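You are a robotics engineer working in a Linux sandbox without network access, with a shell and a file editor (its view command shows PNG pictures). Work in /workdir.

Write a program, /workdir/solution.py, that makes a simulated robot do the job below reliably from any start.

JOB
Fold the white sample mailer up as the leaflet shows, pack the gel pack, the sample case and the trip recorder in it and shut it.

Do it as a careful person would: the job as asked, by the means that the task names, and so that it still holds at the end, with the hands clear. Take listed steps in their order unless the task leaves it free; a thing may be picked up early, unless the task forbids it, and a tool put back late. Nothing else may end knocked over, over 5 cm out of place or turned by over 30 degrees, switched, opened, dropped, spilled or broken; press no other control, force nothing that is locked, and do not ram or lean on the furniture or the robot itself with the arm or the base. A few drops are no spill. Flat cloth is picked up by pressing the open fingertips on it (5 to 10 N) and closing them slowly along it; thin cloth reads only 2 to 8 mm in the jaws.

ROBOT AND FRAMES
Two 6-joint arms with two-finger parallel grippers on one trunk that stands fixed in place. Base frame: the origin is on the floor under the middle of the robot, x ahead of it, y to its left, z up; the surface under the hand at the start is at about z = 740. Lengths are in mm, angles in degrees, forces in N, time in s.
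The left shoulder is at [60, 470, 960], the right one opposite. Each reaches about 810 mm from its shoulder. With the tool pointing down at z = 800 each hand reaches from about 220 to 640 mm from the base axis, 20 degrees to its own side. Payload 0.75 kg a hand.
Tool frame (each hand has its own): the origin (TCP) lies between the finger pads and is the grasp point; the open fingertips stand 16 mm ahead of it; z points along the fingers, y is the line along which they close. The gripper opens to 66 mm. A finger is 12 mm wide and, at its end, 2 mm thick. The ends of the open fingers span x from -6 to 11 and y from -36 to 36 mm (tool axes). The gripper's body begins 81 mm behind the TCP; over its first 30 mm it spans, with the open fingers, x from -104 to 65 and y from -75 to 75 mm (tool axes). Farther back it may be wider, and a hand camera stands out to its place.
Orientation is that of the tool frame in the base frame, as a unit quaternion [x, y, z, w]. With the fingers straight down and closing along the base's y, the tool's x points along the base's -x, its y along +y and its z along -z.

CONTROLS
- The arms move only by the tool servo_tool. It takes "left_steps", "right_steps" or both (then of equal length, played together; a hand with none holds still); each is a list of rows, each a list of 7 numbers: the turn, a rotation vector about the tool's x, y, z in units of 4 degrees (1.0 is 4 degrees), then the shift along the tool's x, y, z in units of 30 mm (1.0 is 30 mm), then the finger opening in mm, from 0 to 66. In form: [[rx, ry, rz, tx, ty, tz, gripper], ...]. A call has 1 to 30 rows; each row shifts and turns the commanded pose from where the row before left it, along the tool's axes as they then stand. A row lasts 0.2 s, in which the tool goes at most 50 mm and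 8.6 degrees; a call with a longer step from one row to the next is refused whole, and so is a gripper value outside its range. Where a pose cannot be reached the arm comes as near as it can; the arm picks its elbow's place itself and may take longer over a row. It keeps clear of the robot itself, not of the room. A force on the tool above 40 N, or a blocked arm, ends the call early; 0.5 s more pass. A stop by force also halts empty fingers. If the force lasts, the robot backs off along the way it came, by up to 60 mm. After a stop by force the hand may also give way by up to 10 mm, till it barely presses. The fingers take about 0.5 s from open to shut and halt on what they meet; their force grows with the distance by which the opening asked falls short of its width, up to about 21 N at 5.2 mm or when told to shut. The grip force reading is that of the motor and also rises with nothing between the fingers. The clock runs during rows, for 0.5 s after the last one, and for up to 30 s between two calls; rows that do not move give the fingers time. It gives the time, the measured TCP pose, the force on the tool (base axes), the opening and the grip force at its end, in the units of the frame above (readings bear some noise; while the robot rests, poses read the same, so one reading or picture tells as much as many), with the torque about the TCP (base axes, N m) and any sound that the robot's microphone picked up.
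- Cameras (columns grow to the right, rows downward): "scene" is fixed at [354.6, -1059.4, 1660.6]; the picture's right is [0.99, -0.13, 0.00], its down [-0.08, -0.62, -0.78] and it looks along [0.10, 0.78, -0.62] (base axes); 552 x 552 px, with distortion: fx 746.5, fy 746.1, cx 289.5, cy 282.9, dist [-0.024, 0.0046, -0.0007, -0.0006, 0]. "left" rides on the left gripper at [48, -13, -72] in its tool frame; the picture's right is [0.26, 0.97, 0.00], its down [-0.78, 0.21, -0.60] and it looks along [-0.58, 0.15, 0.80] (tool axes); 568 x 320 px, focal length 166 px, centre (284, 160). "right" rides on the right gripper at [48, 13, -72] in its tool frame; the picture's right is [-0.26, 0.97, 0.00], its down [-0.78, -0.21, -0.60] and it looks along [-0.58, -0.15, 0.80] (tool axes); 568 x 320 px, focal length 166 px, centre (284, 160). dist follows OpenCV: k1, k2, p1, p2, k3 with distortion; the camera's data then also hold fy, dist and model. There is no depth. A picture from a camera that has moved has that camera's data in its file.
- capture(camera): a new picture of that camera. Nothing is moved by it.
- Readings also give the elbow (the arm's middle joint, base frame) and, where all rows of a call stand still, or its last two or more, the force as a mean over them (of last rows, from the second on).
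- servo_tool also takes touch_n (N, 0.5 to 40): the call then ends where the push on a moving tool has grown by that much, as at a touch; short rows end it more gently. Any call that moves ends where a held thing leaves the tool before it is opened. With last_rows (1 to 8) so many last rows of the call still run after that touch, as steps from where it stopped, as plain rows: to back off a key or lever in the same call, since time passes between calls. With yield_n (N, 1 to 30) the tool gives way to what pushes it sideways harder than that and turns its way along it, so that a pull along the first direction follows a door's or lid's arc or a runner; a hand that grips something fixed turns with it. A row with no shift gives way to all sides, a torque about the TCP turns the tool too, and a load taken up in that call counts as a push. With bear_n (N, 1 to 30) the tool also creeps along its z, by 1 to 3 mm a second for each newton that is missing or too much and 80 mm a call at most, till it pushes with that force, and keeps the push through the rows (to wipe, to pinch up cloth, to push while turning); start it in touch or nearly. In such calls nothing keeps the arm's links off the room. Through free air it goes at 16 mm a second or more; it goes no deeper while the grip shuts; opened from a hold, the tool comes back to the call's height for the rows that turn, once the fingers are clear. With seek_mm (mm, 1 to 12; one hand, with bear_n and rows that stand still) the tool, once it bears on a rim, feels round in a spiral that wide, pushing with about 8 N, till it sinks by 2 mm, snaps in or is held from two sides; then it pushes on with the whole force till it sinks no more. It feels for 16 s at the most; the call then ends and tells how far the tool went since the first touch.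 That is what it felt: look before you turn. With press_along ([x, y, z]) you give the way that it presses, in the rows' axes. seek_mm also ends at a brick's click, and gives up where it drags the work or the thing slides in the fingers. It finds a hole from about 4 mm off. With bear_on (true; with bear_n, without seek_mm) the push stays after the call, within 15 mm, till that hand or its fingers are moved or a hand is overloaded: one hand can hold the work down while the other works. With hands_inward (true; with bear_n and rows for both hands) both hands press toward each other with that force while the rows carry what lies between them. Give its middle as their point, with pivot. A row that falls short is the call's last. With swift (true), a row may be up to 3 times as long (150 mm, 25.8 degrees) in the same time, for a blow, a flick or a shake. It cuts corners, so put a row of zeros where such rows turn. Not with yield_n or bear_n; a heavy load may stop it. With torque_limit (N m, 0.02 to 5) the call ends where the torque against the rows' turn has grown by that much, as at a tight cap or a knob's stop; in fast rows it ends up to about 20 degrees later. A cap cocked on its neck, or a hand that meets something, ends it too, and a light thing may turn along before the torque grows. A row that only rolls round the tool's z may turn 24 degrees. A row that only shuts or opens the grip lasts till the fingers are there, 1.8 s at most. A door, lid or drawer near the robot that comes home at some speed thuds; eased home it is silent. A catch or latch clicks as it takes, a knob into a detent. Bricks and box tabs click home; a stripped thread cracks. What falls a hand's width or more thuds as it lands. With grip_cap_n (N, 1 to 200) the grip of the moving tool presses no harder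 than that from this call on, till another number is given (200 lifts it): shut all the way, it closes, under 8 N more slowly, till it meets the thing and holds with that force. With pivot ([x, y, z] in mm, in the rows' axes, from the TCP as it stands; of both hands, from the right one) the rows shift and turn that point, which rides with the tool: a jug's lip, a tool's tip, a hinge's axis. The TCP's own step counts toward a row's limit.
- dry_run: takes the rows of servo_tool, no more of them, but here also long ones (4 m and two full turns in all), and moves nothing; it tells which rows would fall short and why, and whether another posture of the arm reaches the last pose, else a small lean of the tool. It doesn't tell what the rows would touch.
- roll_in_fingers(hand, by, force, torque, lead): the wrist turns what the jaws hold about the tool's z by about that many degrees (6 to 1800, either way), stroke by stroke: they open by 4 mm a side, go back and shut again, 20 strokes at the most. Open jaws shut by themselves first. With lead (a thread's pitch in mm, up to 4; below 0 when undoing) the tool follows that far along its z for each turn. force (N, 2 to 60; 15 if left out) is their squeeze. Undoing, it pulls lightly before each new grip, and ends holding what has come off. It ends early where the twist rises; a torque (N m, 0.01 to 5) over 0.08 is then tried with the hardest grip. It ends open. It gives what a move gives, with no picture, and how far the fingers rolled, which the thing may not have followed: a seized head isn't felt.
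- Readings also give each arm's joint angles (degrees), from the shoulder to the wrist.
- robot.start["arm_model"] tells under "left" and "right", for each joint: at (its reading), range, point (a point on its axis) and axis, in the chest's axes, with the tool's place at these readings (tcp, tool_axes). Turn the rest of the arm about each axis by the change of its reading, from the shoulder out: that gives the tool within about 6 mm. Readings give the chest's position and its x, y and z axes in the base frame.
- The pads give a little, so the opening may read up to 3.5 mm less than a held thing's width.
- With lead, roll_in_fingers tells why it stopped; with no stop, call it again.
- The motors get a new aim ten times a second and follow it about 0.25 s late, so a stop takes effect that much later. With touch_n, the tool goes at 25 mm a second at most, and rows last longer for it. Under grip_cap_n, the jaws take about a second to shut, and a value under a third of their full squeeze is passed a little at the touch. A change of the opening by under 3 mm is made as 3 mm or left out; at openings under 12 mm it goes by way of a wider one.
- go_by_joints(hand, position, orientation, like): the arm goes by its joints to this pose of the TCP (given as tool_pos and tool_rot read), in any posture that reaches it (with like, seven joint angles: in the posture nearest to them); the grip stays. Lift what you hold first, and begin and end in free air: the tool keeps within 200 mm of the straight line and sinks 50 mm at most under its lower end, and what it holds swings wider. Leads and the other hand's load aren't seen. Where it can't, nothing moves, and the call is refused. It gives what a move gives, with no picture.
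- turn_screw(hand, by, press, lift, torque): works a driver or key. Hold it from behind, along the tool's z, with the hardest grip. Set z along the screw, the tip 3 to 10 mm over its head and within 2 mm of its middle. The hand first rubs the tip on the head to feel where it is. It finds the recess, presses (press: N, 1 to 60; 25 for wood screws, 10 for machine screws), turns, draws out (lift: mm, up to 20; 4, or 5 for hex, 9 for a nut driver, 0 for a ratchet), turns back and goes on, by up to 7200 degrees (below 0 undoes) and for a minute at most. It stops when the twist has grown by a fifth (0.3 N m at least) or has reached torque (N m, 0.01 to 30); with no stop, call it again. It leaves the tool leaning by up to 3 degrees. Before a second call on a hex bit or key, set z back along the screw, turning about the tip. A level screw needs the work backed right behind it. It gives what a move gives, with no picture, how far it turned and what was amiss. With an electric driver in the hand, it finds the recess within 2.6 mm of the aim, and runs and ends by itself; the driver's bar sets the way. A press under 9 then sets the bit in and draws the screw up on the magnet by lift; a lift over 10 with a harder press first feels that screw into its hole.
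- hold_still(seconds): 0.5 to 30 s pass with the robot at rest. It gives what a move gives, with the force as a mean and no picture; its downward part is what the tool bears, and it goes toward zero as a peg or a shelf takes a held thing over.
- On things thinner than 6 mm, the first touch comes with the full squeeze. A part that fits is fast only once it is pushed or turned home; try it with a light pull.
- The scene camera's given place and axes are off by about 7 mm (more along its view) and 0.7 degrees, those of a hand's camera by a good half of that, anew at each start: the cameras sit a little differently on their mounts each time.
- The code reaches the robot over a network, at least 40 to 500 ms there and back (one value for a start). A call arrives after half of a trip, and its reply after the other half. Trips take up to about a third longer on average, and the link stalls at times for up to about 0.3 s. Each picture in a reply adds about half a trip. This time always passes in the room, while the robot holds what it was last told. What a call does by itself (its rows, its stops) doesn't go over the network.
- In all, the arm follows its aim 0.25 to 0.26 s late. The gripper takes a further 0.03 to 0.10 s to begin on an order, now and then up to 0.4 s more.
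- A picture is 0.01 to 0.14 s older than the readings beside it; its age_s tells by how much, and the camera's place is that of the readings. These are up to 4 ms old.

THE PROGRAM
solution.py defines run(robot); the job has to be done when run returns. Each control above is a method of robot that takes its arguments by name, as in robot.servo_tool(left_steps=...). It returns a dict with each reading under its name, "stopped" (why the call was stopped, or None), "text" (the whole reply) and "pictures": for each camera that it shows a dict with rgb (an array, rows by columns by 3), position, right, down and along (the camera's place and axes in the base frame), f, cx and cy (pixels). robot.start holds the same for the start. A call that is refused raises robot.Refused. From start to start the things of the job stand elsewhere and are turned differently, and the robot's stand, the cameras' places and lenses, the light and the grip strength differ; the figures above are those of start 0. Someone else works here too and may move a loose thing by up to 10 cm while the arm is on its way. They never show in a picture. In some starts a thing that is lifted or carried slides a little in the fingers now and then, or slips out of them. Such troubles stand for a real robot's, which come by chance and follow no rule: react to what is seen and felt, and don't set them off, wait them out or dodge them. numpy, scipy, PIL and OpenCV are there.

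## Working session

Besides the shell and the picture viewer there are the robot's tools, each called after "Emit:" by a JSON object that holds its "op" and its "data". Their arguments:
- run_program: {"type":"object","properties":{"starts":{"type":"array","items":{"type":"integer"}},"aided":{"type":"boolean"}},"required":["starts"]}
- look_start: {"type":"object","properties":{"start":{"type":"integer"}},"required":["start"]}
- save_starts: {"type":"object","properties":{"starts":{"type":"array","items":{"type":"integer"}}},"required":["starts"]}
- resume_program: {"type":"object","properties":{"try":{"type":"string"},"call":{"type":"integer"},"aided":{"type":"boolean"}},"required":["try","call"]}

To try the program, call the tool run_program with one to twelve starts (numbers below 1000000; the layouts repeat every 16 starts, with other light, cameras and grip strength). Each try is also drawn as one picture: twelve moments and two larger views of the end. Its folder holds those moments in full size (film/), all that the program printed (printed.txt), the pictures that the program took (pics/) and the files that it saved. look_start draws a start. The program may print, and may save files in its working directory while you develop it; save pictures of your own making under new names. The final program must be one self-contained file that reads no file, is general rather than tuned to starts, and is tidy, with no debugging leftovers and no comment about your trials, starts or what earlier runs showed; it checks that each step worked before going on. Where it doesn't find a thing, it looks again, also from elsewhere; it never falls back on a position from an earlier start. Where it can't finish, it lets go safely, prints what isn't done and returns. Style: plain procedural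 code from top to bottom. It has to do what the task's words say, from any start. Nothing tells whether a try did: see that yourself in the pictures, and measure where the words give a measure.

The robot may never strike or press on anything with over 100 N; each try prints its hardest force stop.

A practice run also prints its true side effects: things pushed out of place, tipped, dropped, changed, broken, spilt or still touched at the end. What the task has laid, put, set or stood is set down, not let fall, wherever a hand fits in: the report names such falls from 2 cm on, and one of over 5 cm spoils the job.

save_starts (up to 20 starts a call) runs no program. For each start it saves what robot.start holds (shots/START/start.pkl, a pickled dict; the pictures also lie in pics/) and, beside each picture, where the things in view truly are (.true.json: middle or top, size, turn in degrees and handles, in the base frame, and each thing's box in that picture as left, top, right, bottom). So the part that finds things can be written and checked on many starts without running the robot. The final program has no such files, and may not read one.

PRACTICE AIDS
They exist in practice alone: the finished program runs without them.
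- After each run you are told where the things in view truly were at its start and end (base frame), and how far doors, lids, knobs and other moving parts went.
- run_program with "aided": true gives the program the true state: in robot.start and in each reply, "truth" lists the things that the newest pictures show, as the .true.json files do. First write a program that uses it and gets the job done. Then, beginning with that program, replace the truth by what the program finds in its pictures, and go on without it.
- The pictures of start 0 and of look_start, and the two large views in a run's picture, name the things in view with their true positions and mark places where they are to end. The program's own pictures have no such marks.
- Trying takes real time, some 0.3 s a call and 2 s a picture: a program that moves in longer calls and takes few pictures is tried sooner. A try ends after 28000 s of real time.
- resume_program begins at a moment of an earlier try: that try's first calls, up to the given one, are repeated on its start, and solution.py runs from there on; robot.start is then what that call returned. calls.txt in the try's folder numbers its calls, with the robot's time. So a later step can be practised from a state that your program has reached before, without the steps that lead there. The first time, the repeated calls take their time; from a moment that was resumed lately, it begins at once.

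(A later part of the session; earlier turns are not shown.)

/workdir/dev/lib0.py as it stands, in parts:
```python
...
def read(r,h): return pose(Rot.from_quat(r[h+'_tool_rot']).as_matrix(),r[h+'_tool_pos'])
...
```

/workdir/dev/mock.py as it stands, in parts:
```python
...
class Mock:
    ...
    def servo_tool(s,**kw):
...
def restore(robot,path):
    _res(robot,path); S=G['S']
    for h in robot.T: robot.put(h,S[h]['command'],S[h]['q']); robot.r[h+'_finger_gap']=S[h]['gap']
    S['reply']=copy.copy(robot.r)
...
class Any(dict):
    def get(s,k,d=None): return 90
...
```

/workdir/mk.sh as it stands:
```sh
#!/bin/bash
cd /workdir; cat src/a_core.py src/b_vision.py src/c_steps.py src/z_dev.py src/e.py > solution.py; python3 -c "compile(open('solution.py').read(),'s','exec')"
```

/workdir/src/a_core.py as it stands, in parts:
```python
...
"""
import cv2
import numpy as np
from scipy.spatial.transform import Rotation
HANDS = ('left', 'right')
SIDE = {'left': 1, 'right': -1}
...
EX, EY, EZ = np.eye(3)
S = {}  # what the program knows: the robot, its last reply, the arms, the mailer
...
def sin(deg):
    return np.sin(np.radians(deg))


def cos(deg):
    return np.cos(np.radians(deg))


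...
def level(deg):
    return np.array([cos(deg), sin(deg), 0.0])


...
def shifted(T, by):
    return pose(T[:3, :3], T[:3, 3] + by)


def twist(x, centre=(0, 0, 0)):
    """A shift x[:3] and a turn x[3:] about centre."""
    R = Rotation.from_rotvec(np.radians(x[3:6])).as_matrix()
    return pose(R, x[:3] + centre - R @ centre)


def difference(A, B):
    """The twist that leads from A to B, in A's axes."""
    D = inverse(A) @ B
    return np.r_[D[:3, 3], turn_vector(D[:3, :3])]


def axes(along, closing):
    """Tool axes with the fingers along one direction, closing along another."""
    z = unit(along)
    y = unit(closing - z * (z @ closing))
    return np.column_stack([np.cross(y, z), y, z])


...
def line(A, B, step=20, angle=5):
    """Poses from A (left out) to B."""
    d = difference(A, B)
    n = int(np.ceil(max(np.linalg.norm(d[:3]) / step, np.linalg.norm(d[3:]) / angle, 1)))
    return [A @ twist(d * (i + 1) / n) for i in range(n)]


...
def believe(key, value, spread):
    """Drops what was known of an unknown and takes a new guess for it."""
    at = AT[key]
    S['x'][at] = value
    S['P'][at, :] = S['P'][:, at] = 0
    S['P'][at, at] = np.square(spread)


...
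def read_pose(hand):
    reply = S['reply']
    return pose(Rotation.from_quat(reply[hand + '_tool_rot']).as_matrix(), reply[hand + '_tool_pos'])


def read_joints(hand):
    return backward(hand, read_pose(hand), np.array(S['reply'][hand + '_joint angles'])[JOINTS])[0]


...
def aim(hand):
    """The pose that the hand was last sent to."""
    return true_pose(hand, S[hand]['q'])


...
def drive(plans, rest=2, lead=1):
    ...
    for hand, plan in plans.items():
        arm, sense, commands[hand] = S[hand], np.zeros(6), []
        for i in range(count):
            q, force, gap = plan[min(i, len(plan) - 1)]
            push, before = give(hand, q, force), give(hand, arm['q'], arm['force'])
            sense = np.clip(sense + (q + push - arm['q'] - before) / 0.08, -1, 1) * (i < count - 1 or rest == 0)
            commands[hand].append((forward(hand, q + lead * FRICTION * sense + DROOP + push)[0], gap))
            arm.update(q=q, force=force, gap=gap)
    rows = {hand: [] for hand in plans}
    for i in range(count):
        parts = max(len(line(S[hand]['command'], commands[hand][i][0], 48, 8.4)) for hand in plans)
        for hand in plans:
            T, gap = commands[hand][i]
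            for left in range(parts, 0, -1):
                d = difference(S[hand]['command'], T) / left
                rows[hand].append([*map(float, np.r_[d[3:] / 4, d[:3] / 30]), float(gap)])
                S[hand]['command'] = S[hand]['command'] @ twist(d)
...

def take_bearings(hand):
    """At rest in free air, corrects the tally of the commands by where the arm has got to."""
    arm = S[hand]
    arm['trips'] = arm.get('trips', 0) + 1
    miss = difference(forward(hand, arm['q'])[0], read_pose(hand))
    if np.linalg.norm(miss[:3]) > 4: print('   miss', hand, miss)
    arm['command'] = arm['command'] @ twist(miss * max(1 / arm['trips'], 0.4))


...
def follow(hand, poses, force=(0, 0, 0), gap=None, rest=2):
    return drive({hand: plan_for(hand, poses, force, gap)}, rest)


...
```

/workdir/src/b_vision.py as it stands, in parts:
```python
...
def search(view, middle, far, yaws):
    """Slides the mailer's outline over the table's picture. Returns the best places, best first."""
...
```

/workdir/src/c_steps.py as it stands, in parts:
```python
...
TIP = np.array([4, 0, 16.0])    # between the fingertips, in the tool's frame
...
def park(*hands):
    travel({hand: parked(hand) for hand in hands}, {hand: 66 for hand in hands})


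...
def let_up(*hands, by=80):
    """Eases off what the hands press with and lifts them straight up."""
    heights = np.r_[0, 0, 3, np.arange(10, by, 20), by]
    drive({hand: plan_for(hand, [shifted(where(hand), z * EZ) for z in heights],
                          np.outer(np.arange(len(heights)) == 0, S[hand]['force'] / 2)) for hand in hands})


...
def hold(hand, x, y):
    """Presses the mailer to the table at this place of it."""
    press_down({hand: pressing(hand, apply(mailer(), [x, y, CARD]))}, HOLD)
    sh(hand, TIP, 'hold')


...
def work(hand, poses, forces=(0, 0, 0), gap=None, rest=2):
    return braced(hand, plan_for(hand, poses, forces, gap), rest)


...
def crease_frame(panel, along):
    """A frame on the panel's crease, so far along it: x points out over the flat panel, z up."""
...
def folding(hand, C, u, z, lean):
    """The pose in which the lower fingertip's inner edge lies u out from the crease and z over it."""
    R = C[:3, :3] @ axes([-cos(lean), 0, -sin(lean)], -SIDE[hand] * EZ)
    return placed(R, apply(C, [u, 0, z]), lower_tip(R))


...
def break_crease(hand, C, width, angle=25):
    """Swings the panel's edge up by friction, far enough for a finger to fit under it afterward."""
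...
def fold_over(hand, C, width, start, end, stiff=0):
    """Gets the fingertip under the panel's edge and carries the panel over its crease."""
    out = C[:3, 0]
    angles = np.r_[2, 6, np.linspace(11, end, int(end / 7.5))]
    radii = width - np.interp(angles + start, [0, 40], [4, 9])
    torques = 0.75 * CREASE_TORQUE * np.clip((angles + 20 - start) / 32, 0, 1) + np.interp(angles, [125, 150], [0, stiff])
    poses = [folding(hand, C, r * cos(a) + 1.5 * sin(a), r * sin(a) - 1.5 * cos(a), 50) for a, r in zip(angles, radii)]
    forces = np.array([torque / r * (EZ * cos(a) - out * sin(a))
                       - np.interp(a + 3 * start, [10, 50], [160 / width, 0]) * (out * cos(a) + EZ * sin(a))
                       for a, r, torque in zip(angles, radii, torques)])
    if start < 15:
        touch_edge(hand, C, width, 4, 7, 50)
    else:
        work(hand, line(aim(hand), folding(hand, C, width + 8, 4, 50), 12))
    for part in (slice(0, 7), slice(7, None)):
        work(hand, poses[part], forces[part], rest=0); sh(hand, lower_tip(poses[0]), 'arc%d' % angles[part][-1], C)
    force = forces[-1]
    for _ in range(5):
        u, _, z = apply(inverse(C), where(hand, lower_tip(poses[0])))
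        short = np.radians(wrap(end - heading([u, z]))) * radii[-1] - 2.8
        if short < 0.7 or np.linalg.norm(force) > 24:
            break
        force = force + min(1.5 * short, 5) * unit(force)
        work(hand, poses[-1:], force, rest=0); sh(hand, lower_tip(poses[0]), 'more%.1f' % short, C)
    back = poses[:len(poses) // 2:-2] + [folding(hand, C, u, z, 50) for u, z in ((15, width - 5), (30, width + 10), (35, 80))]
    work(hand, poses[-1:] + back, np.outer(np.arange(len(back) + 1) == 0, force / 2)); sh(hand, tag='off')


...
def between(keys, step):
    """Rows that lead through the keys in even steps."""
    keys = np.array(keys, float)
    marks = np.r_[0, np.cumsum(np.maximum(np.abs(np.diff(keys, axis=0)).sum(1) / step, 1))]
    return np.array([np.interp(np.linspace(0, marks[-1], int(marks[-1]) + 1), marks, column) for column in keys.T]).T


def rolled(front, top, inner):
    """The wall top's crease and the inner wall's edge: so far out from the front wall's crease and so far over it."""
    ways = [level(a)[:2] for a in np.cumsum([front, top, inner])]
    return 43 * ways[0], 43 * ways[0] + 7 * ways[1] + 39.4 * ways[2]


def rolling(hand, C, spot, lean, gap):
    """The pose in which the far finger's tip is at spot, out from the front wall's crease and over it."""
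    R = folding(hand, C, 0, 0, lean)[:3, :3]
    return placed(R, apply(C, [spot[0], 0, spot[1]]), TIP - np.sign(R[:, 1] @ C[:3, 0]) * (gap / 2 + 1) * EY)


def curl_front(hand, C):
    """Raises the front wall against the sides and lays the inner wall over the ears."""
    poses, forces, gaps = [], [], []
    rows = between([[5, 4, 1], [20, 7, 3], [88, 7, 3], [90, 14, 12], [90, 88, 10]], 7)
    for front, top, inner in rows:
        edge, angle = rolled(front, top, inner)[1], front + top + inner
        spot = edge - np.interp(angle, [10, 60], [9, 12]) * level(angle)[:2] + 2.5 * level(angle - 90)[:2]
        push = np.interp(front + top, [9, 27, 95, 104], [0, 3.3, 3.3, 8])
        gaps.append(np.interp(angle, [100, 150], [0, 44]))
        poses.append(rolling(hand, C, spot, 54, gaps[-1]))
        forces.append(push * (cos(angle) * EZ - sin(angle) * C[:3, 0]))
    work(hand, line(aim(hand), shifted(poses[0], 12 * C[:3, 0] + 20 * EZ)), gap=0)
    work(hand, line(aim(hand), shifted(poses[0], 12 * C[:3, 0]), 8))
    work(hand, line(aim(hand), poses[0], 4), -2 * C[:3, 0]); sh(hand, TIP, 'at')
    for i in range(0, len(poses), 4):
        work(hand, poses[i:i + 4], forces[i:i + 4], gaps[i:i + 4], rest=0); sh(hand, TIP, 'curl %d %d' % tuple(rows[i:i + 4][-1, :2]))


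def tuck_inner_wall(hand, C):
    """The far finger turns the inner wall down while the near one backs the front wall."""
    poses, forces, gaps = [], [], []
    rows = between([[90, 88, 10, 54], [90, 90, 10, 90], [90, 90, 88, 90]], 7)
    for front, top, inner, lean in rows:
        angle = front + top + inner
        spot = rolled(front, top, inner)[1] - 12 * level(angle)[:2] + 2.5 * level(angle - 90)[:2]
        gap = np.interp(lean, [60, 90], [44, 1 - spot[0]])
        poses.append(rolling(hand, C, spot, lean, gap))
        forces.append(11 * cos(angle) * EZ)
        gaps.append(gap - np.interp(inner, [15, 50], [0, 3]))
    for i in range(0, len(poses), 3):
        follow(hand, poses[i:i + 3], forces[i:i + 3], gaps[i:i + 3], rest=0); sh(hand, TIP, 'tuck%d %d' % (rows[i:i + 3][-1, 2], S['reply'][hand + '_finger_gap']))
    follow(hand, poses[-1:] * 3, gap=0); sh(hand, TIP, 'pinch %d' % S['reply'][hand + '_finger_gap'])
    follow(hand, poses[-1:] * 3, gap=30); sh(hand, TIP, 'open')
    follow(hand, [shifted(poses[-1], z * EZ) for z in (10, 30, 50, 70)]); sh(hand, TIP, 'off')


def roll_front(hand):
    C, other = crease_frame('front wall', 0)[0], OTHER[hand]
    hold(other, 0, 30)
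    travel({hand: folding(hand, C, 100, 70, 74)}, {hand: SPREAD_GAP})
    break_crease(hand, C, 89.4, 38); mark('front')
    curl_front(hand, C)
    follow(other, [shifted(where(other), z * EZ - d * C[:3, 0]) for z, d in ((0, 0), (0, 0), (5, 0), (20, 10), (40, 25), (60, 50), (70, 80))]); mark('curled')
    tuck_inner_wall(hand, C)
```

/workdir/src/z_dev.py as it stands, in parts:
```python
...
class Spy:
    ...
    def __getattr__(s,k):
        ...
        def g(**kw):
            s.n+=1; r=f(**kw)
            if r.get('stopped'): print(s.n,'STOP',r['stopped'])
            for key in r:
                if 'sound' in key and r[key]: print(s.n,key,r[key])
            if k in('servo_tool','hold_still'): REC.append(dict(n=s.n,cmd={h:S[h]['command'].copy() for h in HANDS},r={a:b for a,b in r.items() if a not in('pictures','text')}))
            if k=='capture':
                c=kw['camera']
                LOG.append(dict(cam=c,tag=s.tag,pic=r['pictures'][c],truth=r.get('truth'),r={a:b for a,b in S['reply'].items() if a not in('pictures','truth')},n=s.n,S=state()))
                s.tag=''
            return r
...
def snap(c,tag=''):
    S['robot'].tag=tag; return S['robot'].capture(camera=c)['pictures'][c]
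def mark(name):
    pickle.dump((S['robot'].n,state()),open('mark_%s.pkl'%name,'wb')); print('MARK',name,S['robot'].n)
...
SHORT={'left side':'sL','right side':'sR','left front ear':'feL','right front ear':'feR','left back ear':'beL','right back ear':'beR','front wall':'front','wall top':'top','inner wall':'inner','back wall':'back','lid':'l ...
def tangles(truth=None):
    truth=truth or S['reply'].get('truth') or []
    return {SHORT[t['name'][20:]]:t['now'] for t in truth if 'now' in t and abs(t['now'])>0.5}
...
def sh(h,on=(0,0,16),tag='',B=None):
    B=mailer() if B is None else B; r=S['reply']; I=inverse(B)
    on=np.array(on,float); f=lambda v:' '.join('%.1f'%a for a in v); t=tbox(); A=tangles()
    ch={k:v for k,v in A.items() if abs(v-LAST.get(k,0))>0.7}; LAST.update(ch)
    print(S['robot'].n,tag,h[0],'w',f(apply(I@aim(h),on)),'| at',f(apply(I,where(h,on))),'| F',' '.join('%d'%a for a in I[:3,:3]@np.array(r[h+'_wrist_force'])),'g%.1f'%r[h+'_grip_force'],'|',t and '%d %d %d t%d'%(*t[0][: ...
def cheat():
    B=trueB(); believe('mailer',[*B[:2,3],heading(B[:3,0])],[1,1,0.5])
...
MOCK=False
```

```bash
cd /workdir; python3 - <<'E'
p='src/c_steps.py'; s=open(p).read()
old=s[s.index("    back = poses[:len(poses) // 2:-2]"):s.index("    work(hand, poses[-1:] + back")]
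new='''    low = level(end / 2 - 8)[:2]
    back = [T for T, a in zip(poses, angles) if a > end / 2 - 8][::-2]
    back += [folding(hand, C, *spot, 50) for spot in (low * (width - 9), low * (width + 2), low * (width + 15), low * (width + 15) + 20)]
'''
s=s.replace(old,new)
s=s.replace("[[5, 4, 1], [20, 7, 3], [88, 7, 3], [90, 14, 12], [90, 88, 10]]","[[25, 1, 1], [88, 7, 3], [90, 14, 12], [90, 88, 10]]")
s=s.replace("edge - np.interp(angle, [10, 60], [9, 12]) * level","edge - 12 * level")
s=s.replace("np.interp(front + top, [9, 27, 95, 104], [0, 3.3, 3.3, 8])","np.interp(front + top, [40, 95, 104], [0, 3.3, 8])")
old=s[s.index("    work(hand, line(aim(hand), shifted(poses[0], 12 * C[:3, 0] + 20 * EZ)), gap=0)"):s.index("    for i in range(0, len(poses), 4):")]
s=s.replace(old,'''    work(hand, line(aim(hand), shifted(poses[0], 30 * C[:3, 0] + 10 * EZ)), gap=0)
    work(hand, line(aim(hand), poses[0], 8)); sh(hand, TIP, 'at')
''')
s=s.replace("    break_crease(hand, C, 89.4, 38); mark('front')","    break_crease(hand, C, 89.4, 38)\n    fold_over(hand, C, 89.4, 0, 88); mark('front')")
open(p,'w').write(s)
E
./mk.sh; python3 dev/mock.py 3
```

```text
MARK front 177
MARK curled 186
MARK rolled 196
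time 57 calls 31
```

Emit:
{"op": "resume_program", "data": {"try": "038_start3", "call": 165, "aided": true}}

```text
start 3: the program ran to its end; ended at 533 s after 32 calls; force stops 0; side effects: none; picture: runs/040_start3/film.png
truly, at the start (base frame, mm): white sample mailer middle [391.0, -35.0, 741.0], turned -17.0 degrees; gel pack middle [458.0, 293.0, 751.0], turned -65.0 degrees; white sample mailer inside top [391.0, -33.0, 743.0], turned -17.0 degrees; sample case middle [498.0, -301.0, 752.0], turned 46.0 degrees; trip recorder middle [362.0, -284.0, 749.0], turned -139.0 degrees; white sample mailer left back ear middle [305.0, 72.0, 741.0], turned to 0.0 degrees (shut 90.0, open 0.0); white sample mailer inner wall middle [354.0, -157.0, 741.0], turned to 0.0 degrees (shut 90.0, open 0.0); white sample mailer left lid wing middle [337.0, 142.0, 741.0], turned to 0.0 degrees (shut 90.0, open 0.0); white sample mailer wall top middle [361.0, -134.0, 741.0], turned to -0.0 degrees (shut 90.0, open 0.0); white sample mailer back wall middle [413.0, 40.0, 741.0], turned to -0.0 degrees (shut 90.0, open 0.0); white sample mailer front wall middle [368.0, -110.0, 741.0], turned to -0.0 degrees (shut 90.0, open 0.0); white sample mailer lid middle [434.0, 110.0, 741.0], turned to -0.0 degrees (shut 90.0, open 0.0); white sample mailer left side middle [282.0, -2.0, 741.0], turned to 0.0 degrees (shut 90.0, open 0.0); white sample mailer right front ear middle [476.0, -144.0, 741.0], turned to -0.0 degrees (shut 90.0, open 0.0); white sample mailer lid flap middle [454.0, 176.0, 741.0], turned to 0.0 degrees (shut 90.0, open 0.0); white sample mailer left front ear middle [259.0, -79.0, 741.0], turned to -0.0 degrees (shut 90.0,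 open 0.0)
truly, at the end (base frame, mm): white sample mailer middle [425.0, -57.0, 741.0], turned 0.0 degrees; gel pack middle [458.0, 293.0, 751.0], turned -65.0 degrees; white sample mailer inside top [425.0, -56.0, 743.0], turned 0.0 degrees; sample case middle [498.0, -301.0, 752.0], turned 46.0 degrees; trip recorder middle [362.0, -284.0, 749.0], turned -139.0 degrees; white sample mailer wall top middle [424.0, -140.0, 779.0], turned to 50.5 degrees (shut 90.0, open 0.0); white sample mailer inner wall middle [424.0, -122.0, 794.0], turned to 42.4 degrees (shut 90.0, open 0.0); white sample mailer lid flap middle [425.0, 145.0, 759.0], turned to 91.0 degrees (shut 90.0, open 0.0); white sample mailer left front ear middle [358.0, -112.0, 765.0], turned to 86.2 degrees (shut 90.0, open 0.0); white sample mailer front wall middle [424.0, -128.0, 758.0], turned to 51.4 degrees (shut 90.0, open 0.0); white sample mailer right front ear middle [490.0, -112.0, 765.0], turned to 86.9 degrees (shut 90.0, open 0.0); white sample mailer lid middle [425.0, 94.0, 742.0], turned to -0.0 degrees (shut 90.0, open 0.0); white sample mailer left side middle [331.0, -57.0, 763.0], turned to 85.7 degrees (shut 90.0, open 0.0); white sample mailer right lid wing middle [511.0, 96.0, 757.0], turned to 91.6 degrees (shut 90.0, open 0.0); white sample mailer right side middle [518.0, -58.0, 763.0], turned to 86.0 degrees (shut 90.0, open 0.0); white sample mailer left back ear middle [356.0, 0.0, 765.0], turned to 80.5 degrees (shut 90.0, open 0.0)
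truly, parts that move: white sample mailer left back ear turns from 90 (shut) to 0 (open) degrees: 0 at the start, 0 to 80.6 on the way, 80.5 at the end; white sample mailer inner wall turns from 90 (shut) to 0 (open) degrees: 0 at the start, 0 to 83.9 on the way, 42.4 at the end; white sample mailer left lid wing turns from 90 (shut) to 0 (open) degrees: 0 at the start, 0 to 92 on the way, 92 at the end; white sample mailer wall top turns from 90 (shut) to 0 (open) degrees: -0 at the start, -0 to 97.4 on the way, 50.5 at the end; white sample mailer back wall turns from 90 (shut) to 0 (open) degrees: -0 at the start, -0.1 to 1.1 on the way, 1.1 at the end; white sample mailer front wall turns from 90 (shut) to 0 (open) degrees: -0 at the start, -0 to 92.7 on the way, 51.4 at the end; white sample mailer lid turns from 90 (shut) to 0 (open) degrees: -0 at the start, -0.1 to 0.7 on the way, -0 at the end; white sample mailer left side turns from 90 (shut) to 0 (open) degrees: 0 at the start, 0 to 90 on the way, 85.7 at the end
.8 | F 4 6 6 g3.3 | 423 -48 0 t0 
171 lift r w 71.0 0.4 50.8 | at 70.1 1.8 50.0 | F 6 1 -5 g2.7 | 423 -48 0 t0 inner=14 top=18 front=21
174 push r w 85.4 -0.0 -0.6 | at 76.7 -5.3 -0.3 | F 2 -1 1 g0.2 | 423 -48 0 t0 top=4 front=7
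175 arc41 r w 60.9 -0.0 52.5 | at 59.9 -2.9 48.6 | F 2 0 -8 g1.0 | 423 -48 0 t0 inner=7 top=12 front=32
176 arc88 r w 4.3 -0.0 80.3 | at 2.8 -2.0 79.1 | F 6 -7 2 g1.2 | 423 -48 0 t0 front=81 feR=88 sR=81 feL=88 sL=82
177 off r w 4.0 -150.3 91.9 | at 3.7 -151.2 88.3 | F 2 1 -2 g0.0 | 423 -48 0 t0 inner=1 top=5 front=39 feR=87 feL=86
MARK front 177
179 at r w -0.0 -128.2 32.4 | at -1.0 -127.8 31.9 | F -2 -1 0 g19.6 | 423 -48 0 t0 
180 curl 44 2 r w -0.0 -113.1 54.8 | at -1.4 -114.2 51.8 | F 0 0 -7 g19.5 | 424 -48 0 t0 front=46
181 curl 69 5 r w -0.0 -82.8 74.1 | at -1.8 -82.2 71.2 | F -4 -3 -1 g20.2 | 424 -49 0 t0 inner=2 top=7 front=68
182 curl 88 10 r w -0.0 -54.2 76.3 | at -2.4 -50.1 75.4 | F -7 -7 3 g0.1 | 424 -49 0 t0 inner=7 top=12 front=91 feR=94 feL=94
183 curl 90 32 r w -0.0 -48.6 62.7 | at -3.1 -41.7 63.5 | F -3 -4 8 g1.6 | 424 -49 0 t0 inner=13 top=31 front=93 feR=108 feL=108
184 curl 90 60 r w -0.0 -44.1 45.8 | at -3.9 -39.8 42.8 | F -4 -3 9 g2.5 | 424 -49 0 t0 top=56 inner=18 front=92 feR=100 feL=100
185 curl 90 88 r w -0.0 -40.7 29.9 | at -3.6 -41.9 23.8 | F -6 -2 9 g2.5 | 424 -49 0 t0 top=62 front=91 inner=52 feR=96 feL=96 sR=85 sL=85
MARK curled 186
187 tuck10 41 r w 0.0 -42.4 34.7 | at -4.0 -46.2 23.3 | F -6 -4 5 g1.0 | 423 -50 0 t0 top=76 inner=47 feR=94 feL=94 flap=91 sR=88 sL=88
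188 tuck10 35 r w -0.0 -41.1 41.7 | at -4.1 -45.0 29.5 | F -8 -7 4 g0.2 | 423 -52 0 t0 top=77 front=90 feR=93 feL=93
189 tuck29 30 r w -0.0 -42.1 33.0 | at -4.6 -47.6 21.6 | F -2 -1 6 g1.3 | 423 -52 0 t0 inner=49 top=90 feR=92 feL=92 sR=89 sL=89
190 tuck51 24 r w -0.0 -45.1 24.5 | at -3.3 -48.2 18.3 | F 1 1 8 g2.9 | 423 -50 0 t0 inner=53 top=97 front=88 feR=90 feL=90 sR=90 sL=90
191 tuck73 18 r w -0.0 -49.5 18.9 | at -2.6 -49.2 16.9 | F 8 8 1 g15.1 | 424 -49 0 t0 inner=70 top=91
192 tuck88 16 r w -0.0 -52.9 17.2 | at -2.2 -50.0 17.3 | F 5 7 0 g22.7 | 424 -49 0 t0 inner=81 top=84
193 pinch 16 r w -0.0 -52.9 17.2 | at -2.0 -50.0 17.3 | F 6 7 3 g21.4 | 424 -48 0 t0 inner=84 top=82 sR=89 sL=89
194 open r w -0.0 -52.9 17.2 | at -1.4 -51.2 17.1 | F 1 2 1 g0.3 | 424 -53 0 t0 inner=69 top=80 front=87
195 off r w -0.0 -52.9 87.2 | at -1.0 -53.8 79.7 | F 9 8 -1 g2.1 | 425 -64 0 t15 top=74 inner=63 front=85 feR=89 feL=89 back=1 wL=92
MARK rolled 196
```

```bash
cd /workdir; python3 - <<'E'
p='src/c_steps.py'; s=open(p).read()
s=s.replace("spot = rolled(front, top, inner)[1] - 12 * level(angle)[:2]","spot = rolled(front, top, inner)[1] - np.interp(inner, [40, 80], [12, 0]) * level(angle)[:2]")
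s=s.replace("forces.append(11 * cos(angle) * EZ)","forces.append(-7 * EZ)")
s=s.replace("""    follow(hand, poses[-1:] * 3, gap=0); sh(hand, TIP, 'pinch %d' % S['reply'][hand + '_finger_gap'])
    follow(hand, poses[-1:] * 3, gap=30); sh(hand, TIP, 'open')""","""    follow(hand, poses[-1:] * 3, gap=0); sh(hand, TIP, 'pinch %.1f' % S['reply'][hand + '_finger_gap']); print(S['reply']['text'][-300:])
    mark('pinched')
    follow(hand, poses[-1:] * 3, gap=30); sh(hand, TIP, 'open')""")
open(p,'w').write(s)
E
cat > src/e.py <<'E'
LONG={v:k.replace('lid wing','wing').replace('lid flap','flap') for k,v in SHORT.items()}
def angs(**kw):
    for k,v in {**({} if MOCK else tangles()),**(kw if MOCK else {})}.items(): believe(LONG[k],v,2)
def main(robot):
    restore(robot,'/workdir/runs/040_start3/mark_curled.pkl')
    tuck_inner_wall('right',crease_frame('front wall', 0)[0])
    park(*HANDS); cheat(); mark('rolled')
    snap('scene')
E
./mk.sh; python3 dev/mock.py 3 2>&1 | tail -3
```

```text
MARK pinched 193
MARK rolled 196
time 14 calls 10
```

Emit:
{"op": "resume_program", "data": {"try": "040_start3", "call": 186, "aided": true}}

```text
start 3: the program ran to its end; ended at 533 s after 11 calls; force stops 0; side effects: none; picture: runs/041_start3/film.png
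truly, at the start (base frame, mm): white sample mailer middle [391.0, -35.0, 741.0], turned -17.0 degrees; gel pack middle [458.0, 293.0, 751.0], turned -65.0 degrees; white sample mailer inside top [391.0, -33.0, 743.0], turned -17.0 degrees; sample case middle [498.0, -301.0, 752.0], turned 46.0 degrees; trip recorder middle [362.0, -284.0, 749.0], turned -139.0 degrees; white sample mailer left back ear middle [305.0, 72.0, 741.0], turned to 0.0 degrees (shut 90.0, open 0.0); white sample mailer inner wall middle [354.0, -157.0, 741.0], turned to 0.0 degrees (shut 90.0, open 0.0); white sample mailer left lid wing middle [337.0, 142.0, 741.0], turned to 0.0 degrees (shut 90.0, open 0.0); white sample mailer wall top middle [361.0, -134.0, 741.0], turned to -0.0 degrees (shut 90.0, open 0.0); white sample mailer back wall middle [413.0, 40.0, 741.0], turned to -0.0 degrees (shut 90.0, open 0.0); white sample mailer front wall middle [368.0, -110.0, 741.0], turned to -0.0 degrees (shut 90.0, open 0.0); white sample mailer lid middle [434.0, 110.0, 741.0], turned to -0.0 degrees (shut 90.0, open 0.0); white sample mailer left side middle [282.0, -2.0, 741.0], turned to 0.0 degrees (shut 90.0, open 0.0); white sample mailer right front ear middle [476.0, -144.0, 741.0], turned to -0.0 degrees (shut 90.0, open 0.0); white sample mailer lid flap middle [454.0, 176.0, 741.0], turned to 0.0 degrees (shut 90.0, open 0.0); white sample mailer left front ear middle [259.0, -79.0, 741.0], turned to -0.0 degrees (shut 90.0, open 0.0)
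truly, at the end (base frame, mm): white sample mailer middle [424.0, -53.0, 741.0], turned 1.0 degrees; gel pack middle [458.0, 293.0, 751.0], turned -65.0 degrees; white sample mailer inside top [424.0, -51.0, 743.0], turned 1.0 degrees; sample case middle [498.0, -301.0, 752.0], turned 46.0 degrees; trip recorder middle [362.0, -284.0, 749.0], turned -139.0 degrees; white sample mailer wall top middle [425.0, -135.0, 779.0], turned to 53.6 degrees (shut 90.0, open 0.0); white sample mailer lid flap middle [421.0, 149.0, 759.0], turned to 91.0 degrees (shut 90.0, open 0.0); white sample mailer inner wall middle [425.0, -118.0, 795.0], turned to 35.3 degrees (shut 90.0, open 0.0); white sample mailer left front ear middle [359.0, -109.0, 765.0], turned to 86.2 degrees (shut 90.0, open 0.0); white sample mailer front wall middle [425.0, -123.0, 758.0], turned to 51.5 degrees (shut 90.0, open 0.0); white sample mailer lid middle [422.0, 98.0, 742.0], turned to 0.1 degrees (shut 90.0, open 0.0); white sample mailer right front ear middle [491.0, -107.0, 765.0], turned to 86.9 degrees (shut 90.0, open 0.0); white sample mailer left side middle [331.0, -54.0, 763.0], turned to 85.7 degrees (shut 90.0, open 0.0); white sample mailer right lid wing middle [509.0, 102.0, 757.0], turned to 91.6 degrees (shut 90.0, open 0.0); white sample mailer left back ear middle [354.0, 3.0, 765.0], turned to 80.5 degrees (shut 90.0, open 0.0); white sample mailer back wall middle [423.0, 25.0, 742.0], turned to 0.0 degrees (shut 90.0, open 0.0)
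truly, parts that move: white sample mailer left back ear turns from 90 (shut) to 0 (open) degrees: 0 at the start, 0 to 80.6 on the way, 80.5 at the end; white sample mailer inner wall turns from 90 (shut) to 0 (open) degrees: 0 at the start, 0 to 67.1 on the way, 35.3 at the end; white sample mailer left lid wing turns from 90 (shut) to 0 (open) degrees: 0 at the start, 0 to 92 on the way, 92 at the end; white sample mailer wall top turns from 90 (shut) to 0 (open) degrees: -0 at the start, -0 to 97.2 on the way, 53.6 at the end; white sample mailer back wall turns from 90 (shut) to 0 (open) degrees: -0 at the start, -0.1 to 0.9 on the way, 0 at the end; white sample mailer front wall turns from 90 (shut) to 0 (open) degrees: -0 at the start, -0 to 92.7 on the way, 51.5 at the end; white sample mailer lid turns from 90 (shut) to 0 (open) degrees: -0 at the start, -0.1 to 0.5 on the way, 0.1 at the end; white sample mailer left side turns from 90 (shut) to 0 (open) degrees: 0 at the start, 0 to 90.2 on the way, 85.7 at the end
187 tuck10 43 r w 0.0 -42.4 34.7 | at -3.1 -43.5 27.9 | F -7 -4 5 g0.7 | 424 -49 0 t0 top=66 inner=47 front=91 feR=95 feL=95 flap=91 sR=86 beR=84 sL=86
188 tuck10 37 r w -0.0 -41.1 41.7 | at -2.5 -43.5 34.4 | F -7 -7 5 g0.9 | 424 -50 0 t0 top=68
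189 tuck29 31 r w -0.0 -42.1 33.0 | at -1.9 -45.0 26.6 | F 1 2 7 g1.0 | 424 -52 0 t0 top=80 inner=51 feR=94 feL=94 sR=88 sL=88 wR=92
190 STOP stopped in row 3 (right hand): the held thing left the tool; the commanded pose is now the measured one
190 tuck51 25 r w -1.5 -48.2 15.9 | at -1.5 -48.2 15.9 | F -5 -6 0 g2.6 | 424 -51 0 t0 inner=53 top=97 feR=91 feL=91 sR=90 sL=90
191 tuck73 21 r w -0.0 -48.1 9.3 | at -0.7 -47.5 15.2 | F -1 -1 22 g14.8 | 425 -49 0 t0 inner=59 feR=90 feL=90
192 tuck88 20 r w -0.0 -52.7 5.2 | at -0.5 -48.2 15.0 | F 2 4 14 g21.9 | 425 -49 0 t0 inner=61 front=89 top=96
193 pinch 19.4 r w -0.0 -52.7 5.2 | at 1.4 -47.2 15.4 | F -7 -6 8 g20.0 | 427 -47 0 t0 inner=67 top=93
t_joint angles: [44.6, 46.6, 0.0, 73.5, 2.9, 57.3, 41.3]
right_elbow: [244.1, -288.0, 1122.8]
right joints allow a turn about the tool's z of: [130.0, -210.0]
chest position: [0.0, 0.1, 960.0]
chest axes: [[1.0, 0.0, 0.0001], [0.0, 1.0, 0.0], [-0.0001, 0.0, 1.0]]
stops so far: 3, the hardest at 40 N
MARK pinched 193
194 open r w -0.0 -52.7 5.2 | at 1.8 -46.7 15.7 | F 0 0 0 g1.1 | 427 -51 1 t0 inner=58 front=88 top=88 sR=89 sL=89
195 off r w -0.0 -52.7 75.2 | at -1.8 -52.6 71.6 | F 4 4 -3 g2.4 | 424 -62 0 t13 inner=55 top=85 front=86 back=1
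MARK rolled 196
```

```bash
cd /workdir; python3 - <<'E'
p='src/a_core.py'; s=open(p).read()
old=s[s.index("    rows = {hand: [] for hand in plans}"):s.index("def take_bearings(")]
new='''    return play(commands)


def play(commands):
    """Sends the hands through their lists of (commanded pose, finger gap)."""
    rows, source = {hand: [] for hand in commands}, []
    for i, aims in enumerate(zip(*commands.values())):
        parts = max(len(line(S[hand]['command'], T, 48, 8.4)) for hand, (T, _) in zip(commands, aims))
        source += [i] * parts
        for hand, (T, gap) in zip(commands, aims):
            for left in range(parts, 0, -1):
                d = difference(S[hand]['command'], T) / left
                rows[hand].append([*map(float, np.r_[d[3:] / 4, d[:3] / 30]), float(gap)])
                S[hand]['command'] = S[hand]['command'] @ twist(d)
    for i in range(0, len(source), 30):
        S['reply'] = S['robot'].servo_tool(**{hand + '_steps': r[i:i + 30] for hand, r in rows.items()})
        if S['reply']['stopped']:
            for hand in HANDS:
                S[hand].update(command=read_pose(hand), trips=0)
            slip = re.search(r'row (\\d+).*left the tool', S['reply']['stopped'])
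            if slip:
                done = source[min(i + int(slip[1]), len(source)) - 1]
                return play({hand: aims[done + 1:] or aims[-1:] for hand, aims in commands.items()})
            for hand in HANDS:
                S[hand].update(q=read_joints(hand), force=np.zeros(3))
            return False
    return True


'''
s=s.replace(old,new).replace("import cv2\n","import re\n\nimport cv2\n")
open(p,'w').write(s)
p='src/c_steps.py'; s=open(p).read()
old=s[s.index("def tuck_inner_wall("):s.index("def roll_front(")]
new='''def tuck_inner_wall(hand, C):
    """The far finger turns the inner wall down while the near one backs the front wall."""
    poses, forces, gaps = [], [], []
    rows = between([[90, 88, 10, 54], [90, 90, 10, 90], [90, 90, 60, 90]], 7)
    for front, top, inner, lean in rows:
        angle = front + top + inner
        spot = rolled(front, top, inner)[1] - 12 * level(angle)[:2] + 2.5 * level(angle - 90)[:2]
        gap = np.interp(lean, [60, 90], [44, 1 - spot[0]])
        poses.append(rolling(hand, C, spot, lean, gap))
        forces.append(6 * cos(angle) * EZ)
        gaps.append(gap - np.interp(inner, [15, 50], [0, 2]))
    def say(t): sh(hand, TIP, t + ' %.1f' % S['reply'][hand + '_finger_gap'])
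    for i in range(0, len(poses), 6):
        follow(hand, poses[i:i + 6], forces[i:i + 6], gaps[i:i + 6], rest=0); say('tuck')
    deep = [rolling(hand, C, (1 - gap, z), 90, gap) for gap, z in ((27, 19), (30, 15), (33, 10), (35, 5), (35, 4), (35, 4))]
    follow(hand, deep, -4 * EZ, [27, 30, 33, 35, 35, 35]); say('deep')
    shut = [rolling(hand, C, (1 - gap, 4), 90, gap) for gap in (30, 25, 20, 15, 10, 10)]
    follow(hand, shut, gap=[28, 22, 16, 8, 0, 0]); say('pinch')
    mark('pinched')
    for _ in range(2):
        for lean in (83, 95):
            follow(hand, line(aim(hand), rolling(hand, C, (-9, 4), lean, 10), 5, 2)); say('rock%d' % lean)
    follow(hand, shut[-1:] * 3, gap=30); say('open')
    follow(hand, [shifted(shut[-1], z * EZ) for z in (10, 30, 50, 70)]); say('off')


'''
s=s.replace(old,new)
open(p,'w').write(s)
p='src/z_dev.py'; s=open(p).read()
s=s.replace("""            for key in r:
                if 'sound' in key and r[key]: print(s.n,key,r[key])
""","""            for ln in r.get('text','').split('\\n'):
                if any(w in ln for w in('sound','click','thud','heard','microphone')): print(s.n,'>>',ln,[a for a in r if 'left' not in a and 'right' not in a])
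""")
open(p,'w').write(s)
E
./mk.sh; python3 dev/mock.py 3 2>&1 | tail -3
```

```text
MARK pinched 191
EXC Trouble('the right hand does not reach [ 422. -101.  762.]') [('main', 1138), ('tuck_inner_wall', 1056), ('follow', 375), ('plan_for', 369)]
time 30 calls 10
```

Emit:
{"op": "resume_program", "data": {"try": "040_start3", "call": 186, "aided": true}}

```text
start 3: the program ran to its end; ended at 552 s after 13 calls; force stops 0; side effects: mailer is still touched; mailer front is still touched; mailer inner is still touched; picture: runs/042_start3/film.png
truly, at the start (base frame, mm): white sample mailer middle [391.0, -35.0, 741.0], turned -17.0 degrees; gel pack middle [458.0, 293.0, 751.0], turned -65.0 degrees; white sample mailer inside top [391.0, -33.0, 743.0], turned -17.0 degrees; sample case middle [498.0, -301.0, 752.0], turned 46.0 degrees; trip recorder middle [362.0, -284.0, 749.0], turned -139.0 degrees; white sample mailer left back ear middle [305.0, 72.0, 741.0], turned to 0.0 degrees (shut 90.0, open 0.0); white sample mailer inner wall middle [354.0, -157.0, 741.0], turned to 0.0 degrees (shut 90.0, open 0.0); white sample mailer left lid wing middle [337.0, 142.0, 741.0], turned to 0.0 degrees (shut 90.0, open 0.0); white sample mailer wall top middle [361.0, -134.0, 741.0], turned to -0.0 degrees (shut 90.0, open 0.0); white sample mailer back wall middle [413.0, 40.0, 741.0], turned to -0.0 degrees (shut 90.0, open 0.0); white sample mailer front wall middle [368.0, -110.0, 741.0], turned to -0.0 degrees (shut 90.0, open 0.0); white sample mailer lid middle [434.0, 110.0, 741.0], turned to -0.0 degrees (shut 90.0, open 0.0); white sample mailer left side middle [282.0, -2.0, 741.0], turned to 0.0 degrees (shut 90.0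, open 0.0); white sample mailer right front ear middle [476.0, -144.0, 741.0], turned to -0.0 degrees (shut 90.0, open 0.0); white sample mailer lid flap middle [454.0, 176.0, 741.0], turned to 0.0 degrees (shut 90.0, open 0.0); white sample mailer left front ear middle [259.0, -79.0, 741.0], turned to -0.0 degrees (shut 90.0, open 0.0)
truly, at the end (base frame, mm): white sample mailer middle [420.0, -149.0, 747.0], turned 174.0 degrees; gel pack middle [458.0, 293.0, 751.0], turned -65.0 degrees; white sample mailer inside top [419.0, -150.0, 748.0], turned 174.0 degrees; sample case middle [536.0, -298.0, 752.0], turned 39.0 degrees; white sample mailer inner wall middle [424.0, -103.0, 772.0], turned to 110.7 degrees (shut 90.0, open 0.0); white sample mailer front wall middle [426.0, -90.0, 764.0], turned to 88.1 degrees (shut 90.0, open 0.0); white sample mailer wall top middle [425.0, -90.0, 788.0], turned to 46.7 degrees (shut 90.0, open 0.0); white sample mailer right side middle [328.0, -137.0, 767.0], turned to 89.2 degrees (shut 90.0, open 0.0); white sample mailer left side middle [511.0, -157.0, 770.0], turned to 89.2 degrees (shut 90.0, open 0.0); white sample mailer back wall middle [411.0, -226.0, 751.0], turned to -2.3 degrees (shut 90.0, open 0.0); white sample mailer left back ear middle [481.0, -211.0, 773.0], turned to 80.5 degrees (shut 90.0, open 0.0); white sample mailer lid middle [403.0, -299.0, 752.0], turned to -1.1 degrees (shut 90.0, open 0.0); white sample mailer right lid wing middle [317.0, -292.0, 767.0], turned to 91.5 degrees (shut 90.0, open 0.0); white sample mailer lid flap middle [398.0, -349.0, 770.0], turned to 91.1 degrees (shut 90.0, open 0.0); mailer leaflet middle [777.0, -69.0, 873.0], turned -89.0 degrees
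truly, parts that move: white sample mailer left back ear turns from 90 (shut) to 0 (open) degrees: 0 at the start, 0 to 80.5 on the way, 80.5 at the end; white sample mailer inner wall turns from 90 (shut) to 0 (open) degrees: 0 at the start, 0 to 110.7 on the way, 110.7 at the end; white sample mailer left lid wing turns from 90 (shut) to 0 (open) degrees: 0 at the start, 0 to 92 on the way, 92 at the end; white sample mailer wall top turns from 90 (shut) to 0 (open) degrees: -0 at the start, -0 to 96.6 on the way, 46.7 at the end; white sample mailer back wall turns from 90 (shut) to 0 (open) degrees: -0 at the start, -3.2 to 0.2 on the way, -2.3 at the end; white sample mailer front wall turns from 90 (shut) to 0 (open) degrees: -0 at the start, -0 to 90.8 on the way, 88.1 at the end; white sample mailer lid turns from 90 (shut) to 0 (open) degrees: -0 at the start, -1.1 to 0.1 on the way, -1.1 at the end; white sample mailer left side turns from 90 (shut) to 0 (open) degrees: 0 at the start, 0 to 90 on the way, 89.2 at the end
187 tuck 37.6 r w -0.0 -41.1 41.8 | at -2.4 -42.3 35.5 | F -7 -6 4 g0.1 | 424 -49 0 t0 top=67 inner=47 front=91 feL=95 flap=91 sR=86 beR=84 sL=86 wR=92
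188 STOP stopped in row 6 (right hand): the held thing left the tool; the commanded pose is now the measured one
189 STOP stopped in row 1 (right hand): the held thing left the tool; the commanded pose is now the measured one
190 tuck 24.7 r w -0.0 -45.3 24.2 | at -1.0 -47.4 18.8 | F -5 -4 3 g2.4 | 424 -50 0 t0 inner=52 top=97 front=89 feL=90 sR=90 sL=90
191 STOP stopped in row 1 (right hand): the held thing left the tool; the commanded pose is now the measured one
192 tuck 21.5 r w -0.0 -46.7 22.0 | at -0.5 -48.5 18.7 | F 0 0 0 g4.7 | 425 -49 0 t0 inner=59 front=88
193 deep 34.0 r w -0.0 -41.1 5.5 | at 1.2 -42.7 3.4 | F -1 -1 1 g2.5 | 426 -50 0 t0 inner=50 front=88 top=90 sR=89 sL=89
194 pinch 29.1 r w -0.0 -53.6 5.5 | at -1.2 -52.1 3.0 | F 1 0 -2 g21.3 | 424 -57 0 t1 inner=75 front=86 top=73
MARK pinched 194
195 rock83 28.7 r w -0.0 -53.6 4.8 | at -0.9 -53.2 4.4 | F 0 0 1 g20.4 | 424 -58 0 t8 inner=78 top=71 wL=92
199 rock95 23.2 r w -0.0 -53.6 6.0 | at 0.0 -53.2 4.5 | F -4 -3 -2 g22.1 | 420 -149 174 t4 inner=111 front=88 top=47 back=-2 beL=80 lid=-1
EXC Trouble('the right hand does not reach [ 422. -101.  762.]') [('main', 1138), ('tuck_inner_wall', 1056), ('follow', 375), ('plan_for', 369)]
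```

```bash
cd /workdir; python3 - <<'E'
p='src/c_steps.py'; s=open(p).read()
s=s.replace("axes([-cos(lean), 0, -sin(lean)], -SIDE[hand] * EZ)","axes([-cos(lean), 0, -sin(lean)], SIDE[hand] * np.array([sin(lean), 0, -cos(lean)]))")
old=s[s.index("def tuck_inner_wall("):s.index("def roll_front(")]
new='''def tuck_inner_wall(hand, C):
    """The far finger turns the inner wall down while the near one backs the front wall."""
    poses, forces, gaps = [], [], []
    rows = between([[90, 88, 10, 54], [90, 90, 10, 98], [90, 90, 52, 98]], 7)
    for front, top, inner, lean in rows:
        angle = front + top + inner
        spot = rolled(front, top, inner)[1] - 12 * level(angle)[:2] + 2.5 * level(angle - 90)[:2]
        gap = np.interp(lean, [60, 90], [44, 1 - spot[0]])
        poses.append(rolling(hand, C, spot, lean, gap))
        forces.append(3 * cos(angle) * EZ)
        gaps.append(gap)
    def say(t): sh(hand, TIP, t + ' %.1f' % S['reply'][hand + '_finger_gap'])
    for i in range(0, len(poses), 7):
        follow(hand, poses[i:i + 7], forces[i:i + 7], gaps[i:i + 7]); say('tuck')
    mark('down')
    z = spot[1]
    follow(hand, [rolling(hand, C, (1 - gap, z), 98, gap) for gap in (24, 20, 16, 12, 12)], gap=[22, 16, 8, 0, 0]); say('pinch')
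    for _ in range(2):
        for lean in (94, 90, 98):
            follow(hand, line(aim(hand), rolling(hand, C, (-9, z), lean, 10), 5, 2)); say('rock%d' % lean)
    mark('pinched')
    follow(hand, [aim(hand)] * 3, gap=30); say('open')
    follow(hand, [shifted(aim(hand), z * EZ) for z in (10, 30, 50, 70)]); say('off')


'''
s=s.replace(old,new)
open(p,'w').write(s)
E
cat > src/e.py <<'E'
LONG={v:k.replace('lid wing','wing').replace('lid flap','flap') for k,v in SHORT.items()}
def angs(**kw):
    for k,v in {**({} if MOCK else tangles()),**(kw if MOCK else {})}.items(): believe(LONG[k],v,2)
def main(robot):
    restore(robot,'/workdir/runs/040_start3/mark_curled.pkl')
    hold('left',0,120)
    tuck_inner_wall('right',crease_frame('front wall', 0)[0])
    let_up('left'); park(*HANDS); cheat(); mark('rolled')
    snap('scene')
E
./mk.sh; python3 dev/mock.py 3 2>&1 | tail -8
```

```text
MARK down 190
MARK pinched 197
MARK rolled 201
time 29 calls 15
```

Emit:
{"op": "resume_program", "data": {"try": "040_start3", "call": 186, "aided": true}}

```text
start 3: the program ran to its end; ended at 548 s after 17 calls; force stops 0; side effects: none; picture: runs/043_start3/film.png
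truly, at the start (base frame, mm): white sample mailer middle [391.0, -35.0, 741.0], turned -17.0 degrees; gel pack middle [458.0, 293.0, 751.0], turned -65.0 degrees; white sample mailer inside top [391.0, -33.0, 743.0], turned -17.0 degrees; sample case middle [498.0, -301.0, 752.0], turned 46.0 degrees; trip recorder middle [362.0, -284.0, 749.0], turned -139.0 degrees; white sample mailer left back ear middle [305.0, 72.0, 741.0], turned to 0.0 degrees (shut 90.0, open 0.0); white sample mailer inner wall middle [354.0, -157.0, 741.0], turned to 0.0 degrees (shut 90.0, open 0.0); white sample mailer left lid wing middle [337.0, 142.0, 741.0], turned to 0.0 degrees (shut 90.0, open 0.0); white sample mailer wall top middle [361.0, -134.0, 741.0], turned to -0.0 degrees (shut 90.0, open 0.0); white sample mailer back wall middle [413.0, 40.0, 741.0], turned to -0.0 degrees (shut 90.0, open 0.0); white sample mailer front wall middle [368.0, -110.0, 741.0], turned to -0.0 degrees (shut 90.0, open 0.0); white sample mailer lid middle [434.0, 110.0, 741.0], turned to -0.0 degrees (shut 90.0, open 0.0); white sample mailer left side middle [282.0, -2.0, 741.0], turned to 0.0 degrees (shut 90.0, open 0.0); white sample mailer right front ear middle [476.0, -144.0, 741.0], turned to -0.0 degrees (shut 90.0, open 0.0); white sample mailer lid flap middle [454.0, 176.0, 741.0], turned to 0.0 degrees (shut 90.0, open 0.0); white sample mailer left front ear middle [259.0, -79.0, 741.0], turned to -0.0 degrees (shut 90.0, open 0.0)
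truly, at the end (base frame, mm): white sample mailer middle [424.0, -49.0, 742.0], turned 0.0 degrees; gel pack middle [458.0, 293.0, 751.0], turned -65.0 degrees; white sample mailer inside top [424.0, -47.0, 743.0], turned 0.0 degrees; sample case middle [498.0, -301.0, 752.0], turned 46.0 degrees; trip recorder middle [362.0, -284.0, 749.0], turned -139.0 degrees; white sample mailer lid flap middle [424.0, 153.0, 759.0], turned to 91.1 degrees (shut 90.0, open 0.0); white sample mailer wall top middle [424.0, -132.0, 779.0], turned to 42.3 degrees (shut 90.0, open 0.0); white sample mailer inner wall middle [424.0, -112.0, 788.0], turned to 68.2 degrees (shut 90.0, open 0.0); white sample mailer left front ear middle [358.0, -104.0, 765.0], turned to 86.1 degrees (shut 90.0, open 0.0); white sample mailer front wall middle [424.0, -119.0, 758.0], turned to 51.5 degrees (shut 90.0, open 0.0); white sample mailer lid middle [424.0, 102.0, 741.0], turned to 0.0 degrees (shut 90.0, open 0.0); white sample mailer right front ear middle [490.0, -104.0, 765.0], turned to 86.8 degrees (shut 90.0, open 0.0); white sample mailer left side middle [331.0, -49.0, 763.0], turned to 85.6 degrees (shut 90.0, open 0.0); white sample mailer right lid wing middle [510.0, 105.0, 757.0], turned to 91.6 degrees (shut 90.0, open 0.0); white sample mailer left back ear middle [355.0, 8.0, 765.0], turned to 80.5 degrees (shut 90.0, open 0.0); white sample mailer back wall middle [424.0, 29.0, 742.0], turned to -0.0 degrees (shut 90.0, open 0.0)
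truly, parts that move: white sample mailer left back ear turns from 90 (shut) to 0 (open) degrees: 0 at the start, 0 to 80.6 on the way, 80.5 at the end; white sample mailer inner wall turns from 90 (shut) to 0 (open) degrees: 0 at the start, 0 to 119 on the way, 68.2 at the end; white sample mailer left lid wing turns from 90 (shut) to 0 (open) degrees: 0 at the start, 0 to 92 on the way, 92 at the end; white sample mailer wall top turns from 90 (shut) to 0 (open) degrees: -0 at the start, -0 to 76.4 on the way, 42.3 at the end; white sample mailer back wall turns from 90 (shut) to 0 (open) degrees: -0 at the start, -1 to 1.8 on the way, -0 at the end; white sample mailer front wall turns from 90 (shut) to 0 (open) degrees: -0 at the start, -0 to 90.8 on the way, 51.5 at the end; white sample mailer lid turns from 90 (shut) to 0 (open) degrees: -0 at the start, -0 to 0.6 on the way, 0 at the end; white sample mailer left side turns from 90 (shut) to 0 (open) degrees: 0 at the start, 0 to 86 on the way, 85.6 at the end
   miss left [-1.9  2.6  4.1 -0.7 -0.1 -0.2]
188 hold l w 1.0 118.5 3.9 | at 1.4 119.5 3.3 | F 0 0 18 g19.6 | 424 -49 0 t0 top=66 front=91 inner=52 feL=95 flap=91 wR=92 wL=92 beR=84 beL=81
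189 tuck 37.2 r w -0.0 -40.8 44.2 | at -1.4 -40.7 41.6 | F -3 -2 3 g0.0 | 424 -49 0 t0 inner=45 top=63 front=90 feL=93
190 STOP stopped in row 8 (right hand): the held thing left the tool; the commanded pose is now the measured one
191 tuck 27.6 r w -0.0 -45.0 26.5 | at 0.5 -45.5 25.9 | F 1 0 0 g2.7 | 424 -49 0 t0 top=76 inner=66 front=91 sR=88
MARK down 191
192 pinch 9.3 r w -0.0 -52.5 25.4 | at 2.4 -53.0 26.1 | F -3 -3 0 g24.6 | 425 -48 0 t0 top=68 inner=112 feL=90
193 rock94 8.4 r w -0.0 -53.6 24.9 | at 1.3 -53.1 26.5 | F 0 0 1 g24.7 | 425 -48 0 t0 top=63 inner=117
194 rock90 8.2 r w -0.0 -53.6 24.4 | at 1.7 -53.0 26.4 | F 0 0 1 g23.5 | 425 -48 0 t0 top=60 inner=119 back=-1
195 rock98 8.7 r w -0.0 -53.5 25.3 | at 2.1 -52.8 29.5 | F -2 -3 1 g25.0 | 425 -48 0 t2 top=68 inner=112 back=2
196 rock94 8.4 r w -0.0 -53.6 24.9 | at 1.9 -53.6 26.2 | F 0 0 0 g24.6 | 425 -48 0 t0 top=65 inner=115
197 rock90 8.2 r w -0.0 -53.6 24.4 | at 1.7 -53.5 26.3 | F -1 0 0 g24.0 | 425 -48 0 t0 top=60 inner=119 back=-1
198 rock98 8.9 r w -0.0 -53.5 25.3 | at 2.2 -53.0 29.2 | F -4 -4 2 g25.1 | 425 -48 0 t2 top=68 inner=112 back=2
MARK pinched 198
199 open 29.8 r w -0.0 -53.5 25.3 | at 0.7 -50.6 30.5 | F -7 -7 3 g0.7 | 425 -49 0 t0 top=56 inner=87 front=86 feL=89
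200 off 29.8 r w -0.0 -53.5 95.3 | at -0.5 -53.8 90.5 | F 9 9 -1 g0.0 | 424 -49 0 t0 inner=68 top=42 front=52 feL=86
MARK rolled 202
```

```bash
cd /workdir; cat > src/e.py <<'E'
LONG={v:k.replace('lid wing','wing').replace('lid flap','flap') for k,v in SHORT.items()}
def angs(**kw):
    for k,v in {**({} if MOCK else tangles()),**(kw if MOCK else {})}.items(): believe(LONG[k],v,2)
def main(robot):
    restore(robot,'/workdir/runs/043_start3/mark_pinched.pkl')
    hand='right'; C=crease_frame('front wall', 0)[0]
    def say(t): sh(hand, TIP, t + ' %.1f' % S['reply'][hand + '_finger_gap'])
    for lean in (98,102,106,110,90):
        follow(hand, line(aim(hand), rolling(hand, C, (-9, 24), lean, 10), 5, 2), -12*EZ); say('rock%d' % lean)
    follow(hand, [aim(hand)] * 3, gap=30); say('open')
    follow(hand, [shifted(aim(hand), z * EZ) for z in (10, 30, 50, 70)]); say('off')
    let_up('left'); park(*HANDS); cheat(); mark('rolled')
    snap('scene')
E
./mk.sh; python3 dev/mock.py 3 2>&1 | tail -8
```

```text
   !! call 202 follow hands 21 low 49 leaflet 490 platform 156
   !! call 203 follow hands 24 low 49 leaflet 489 platform 156
MARK rolled 207
time 17 calls 9
```

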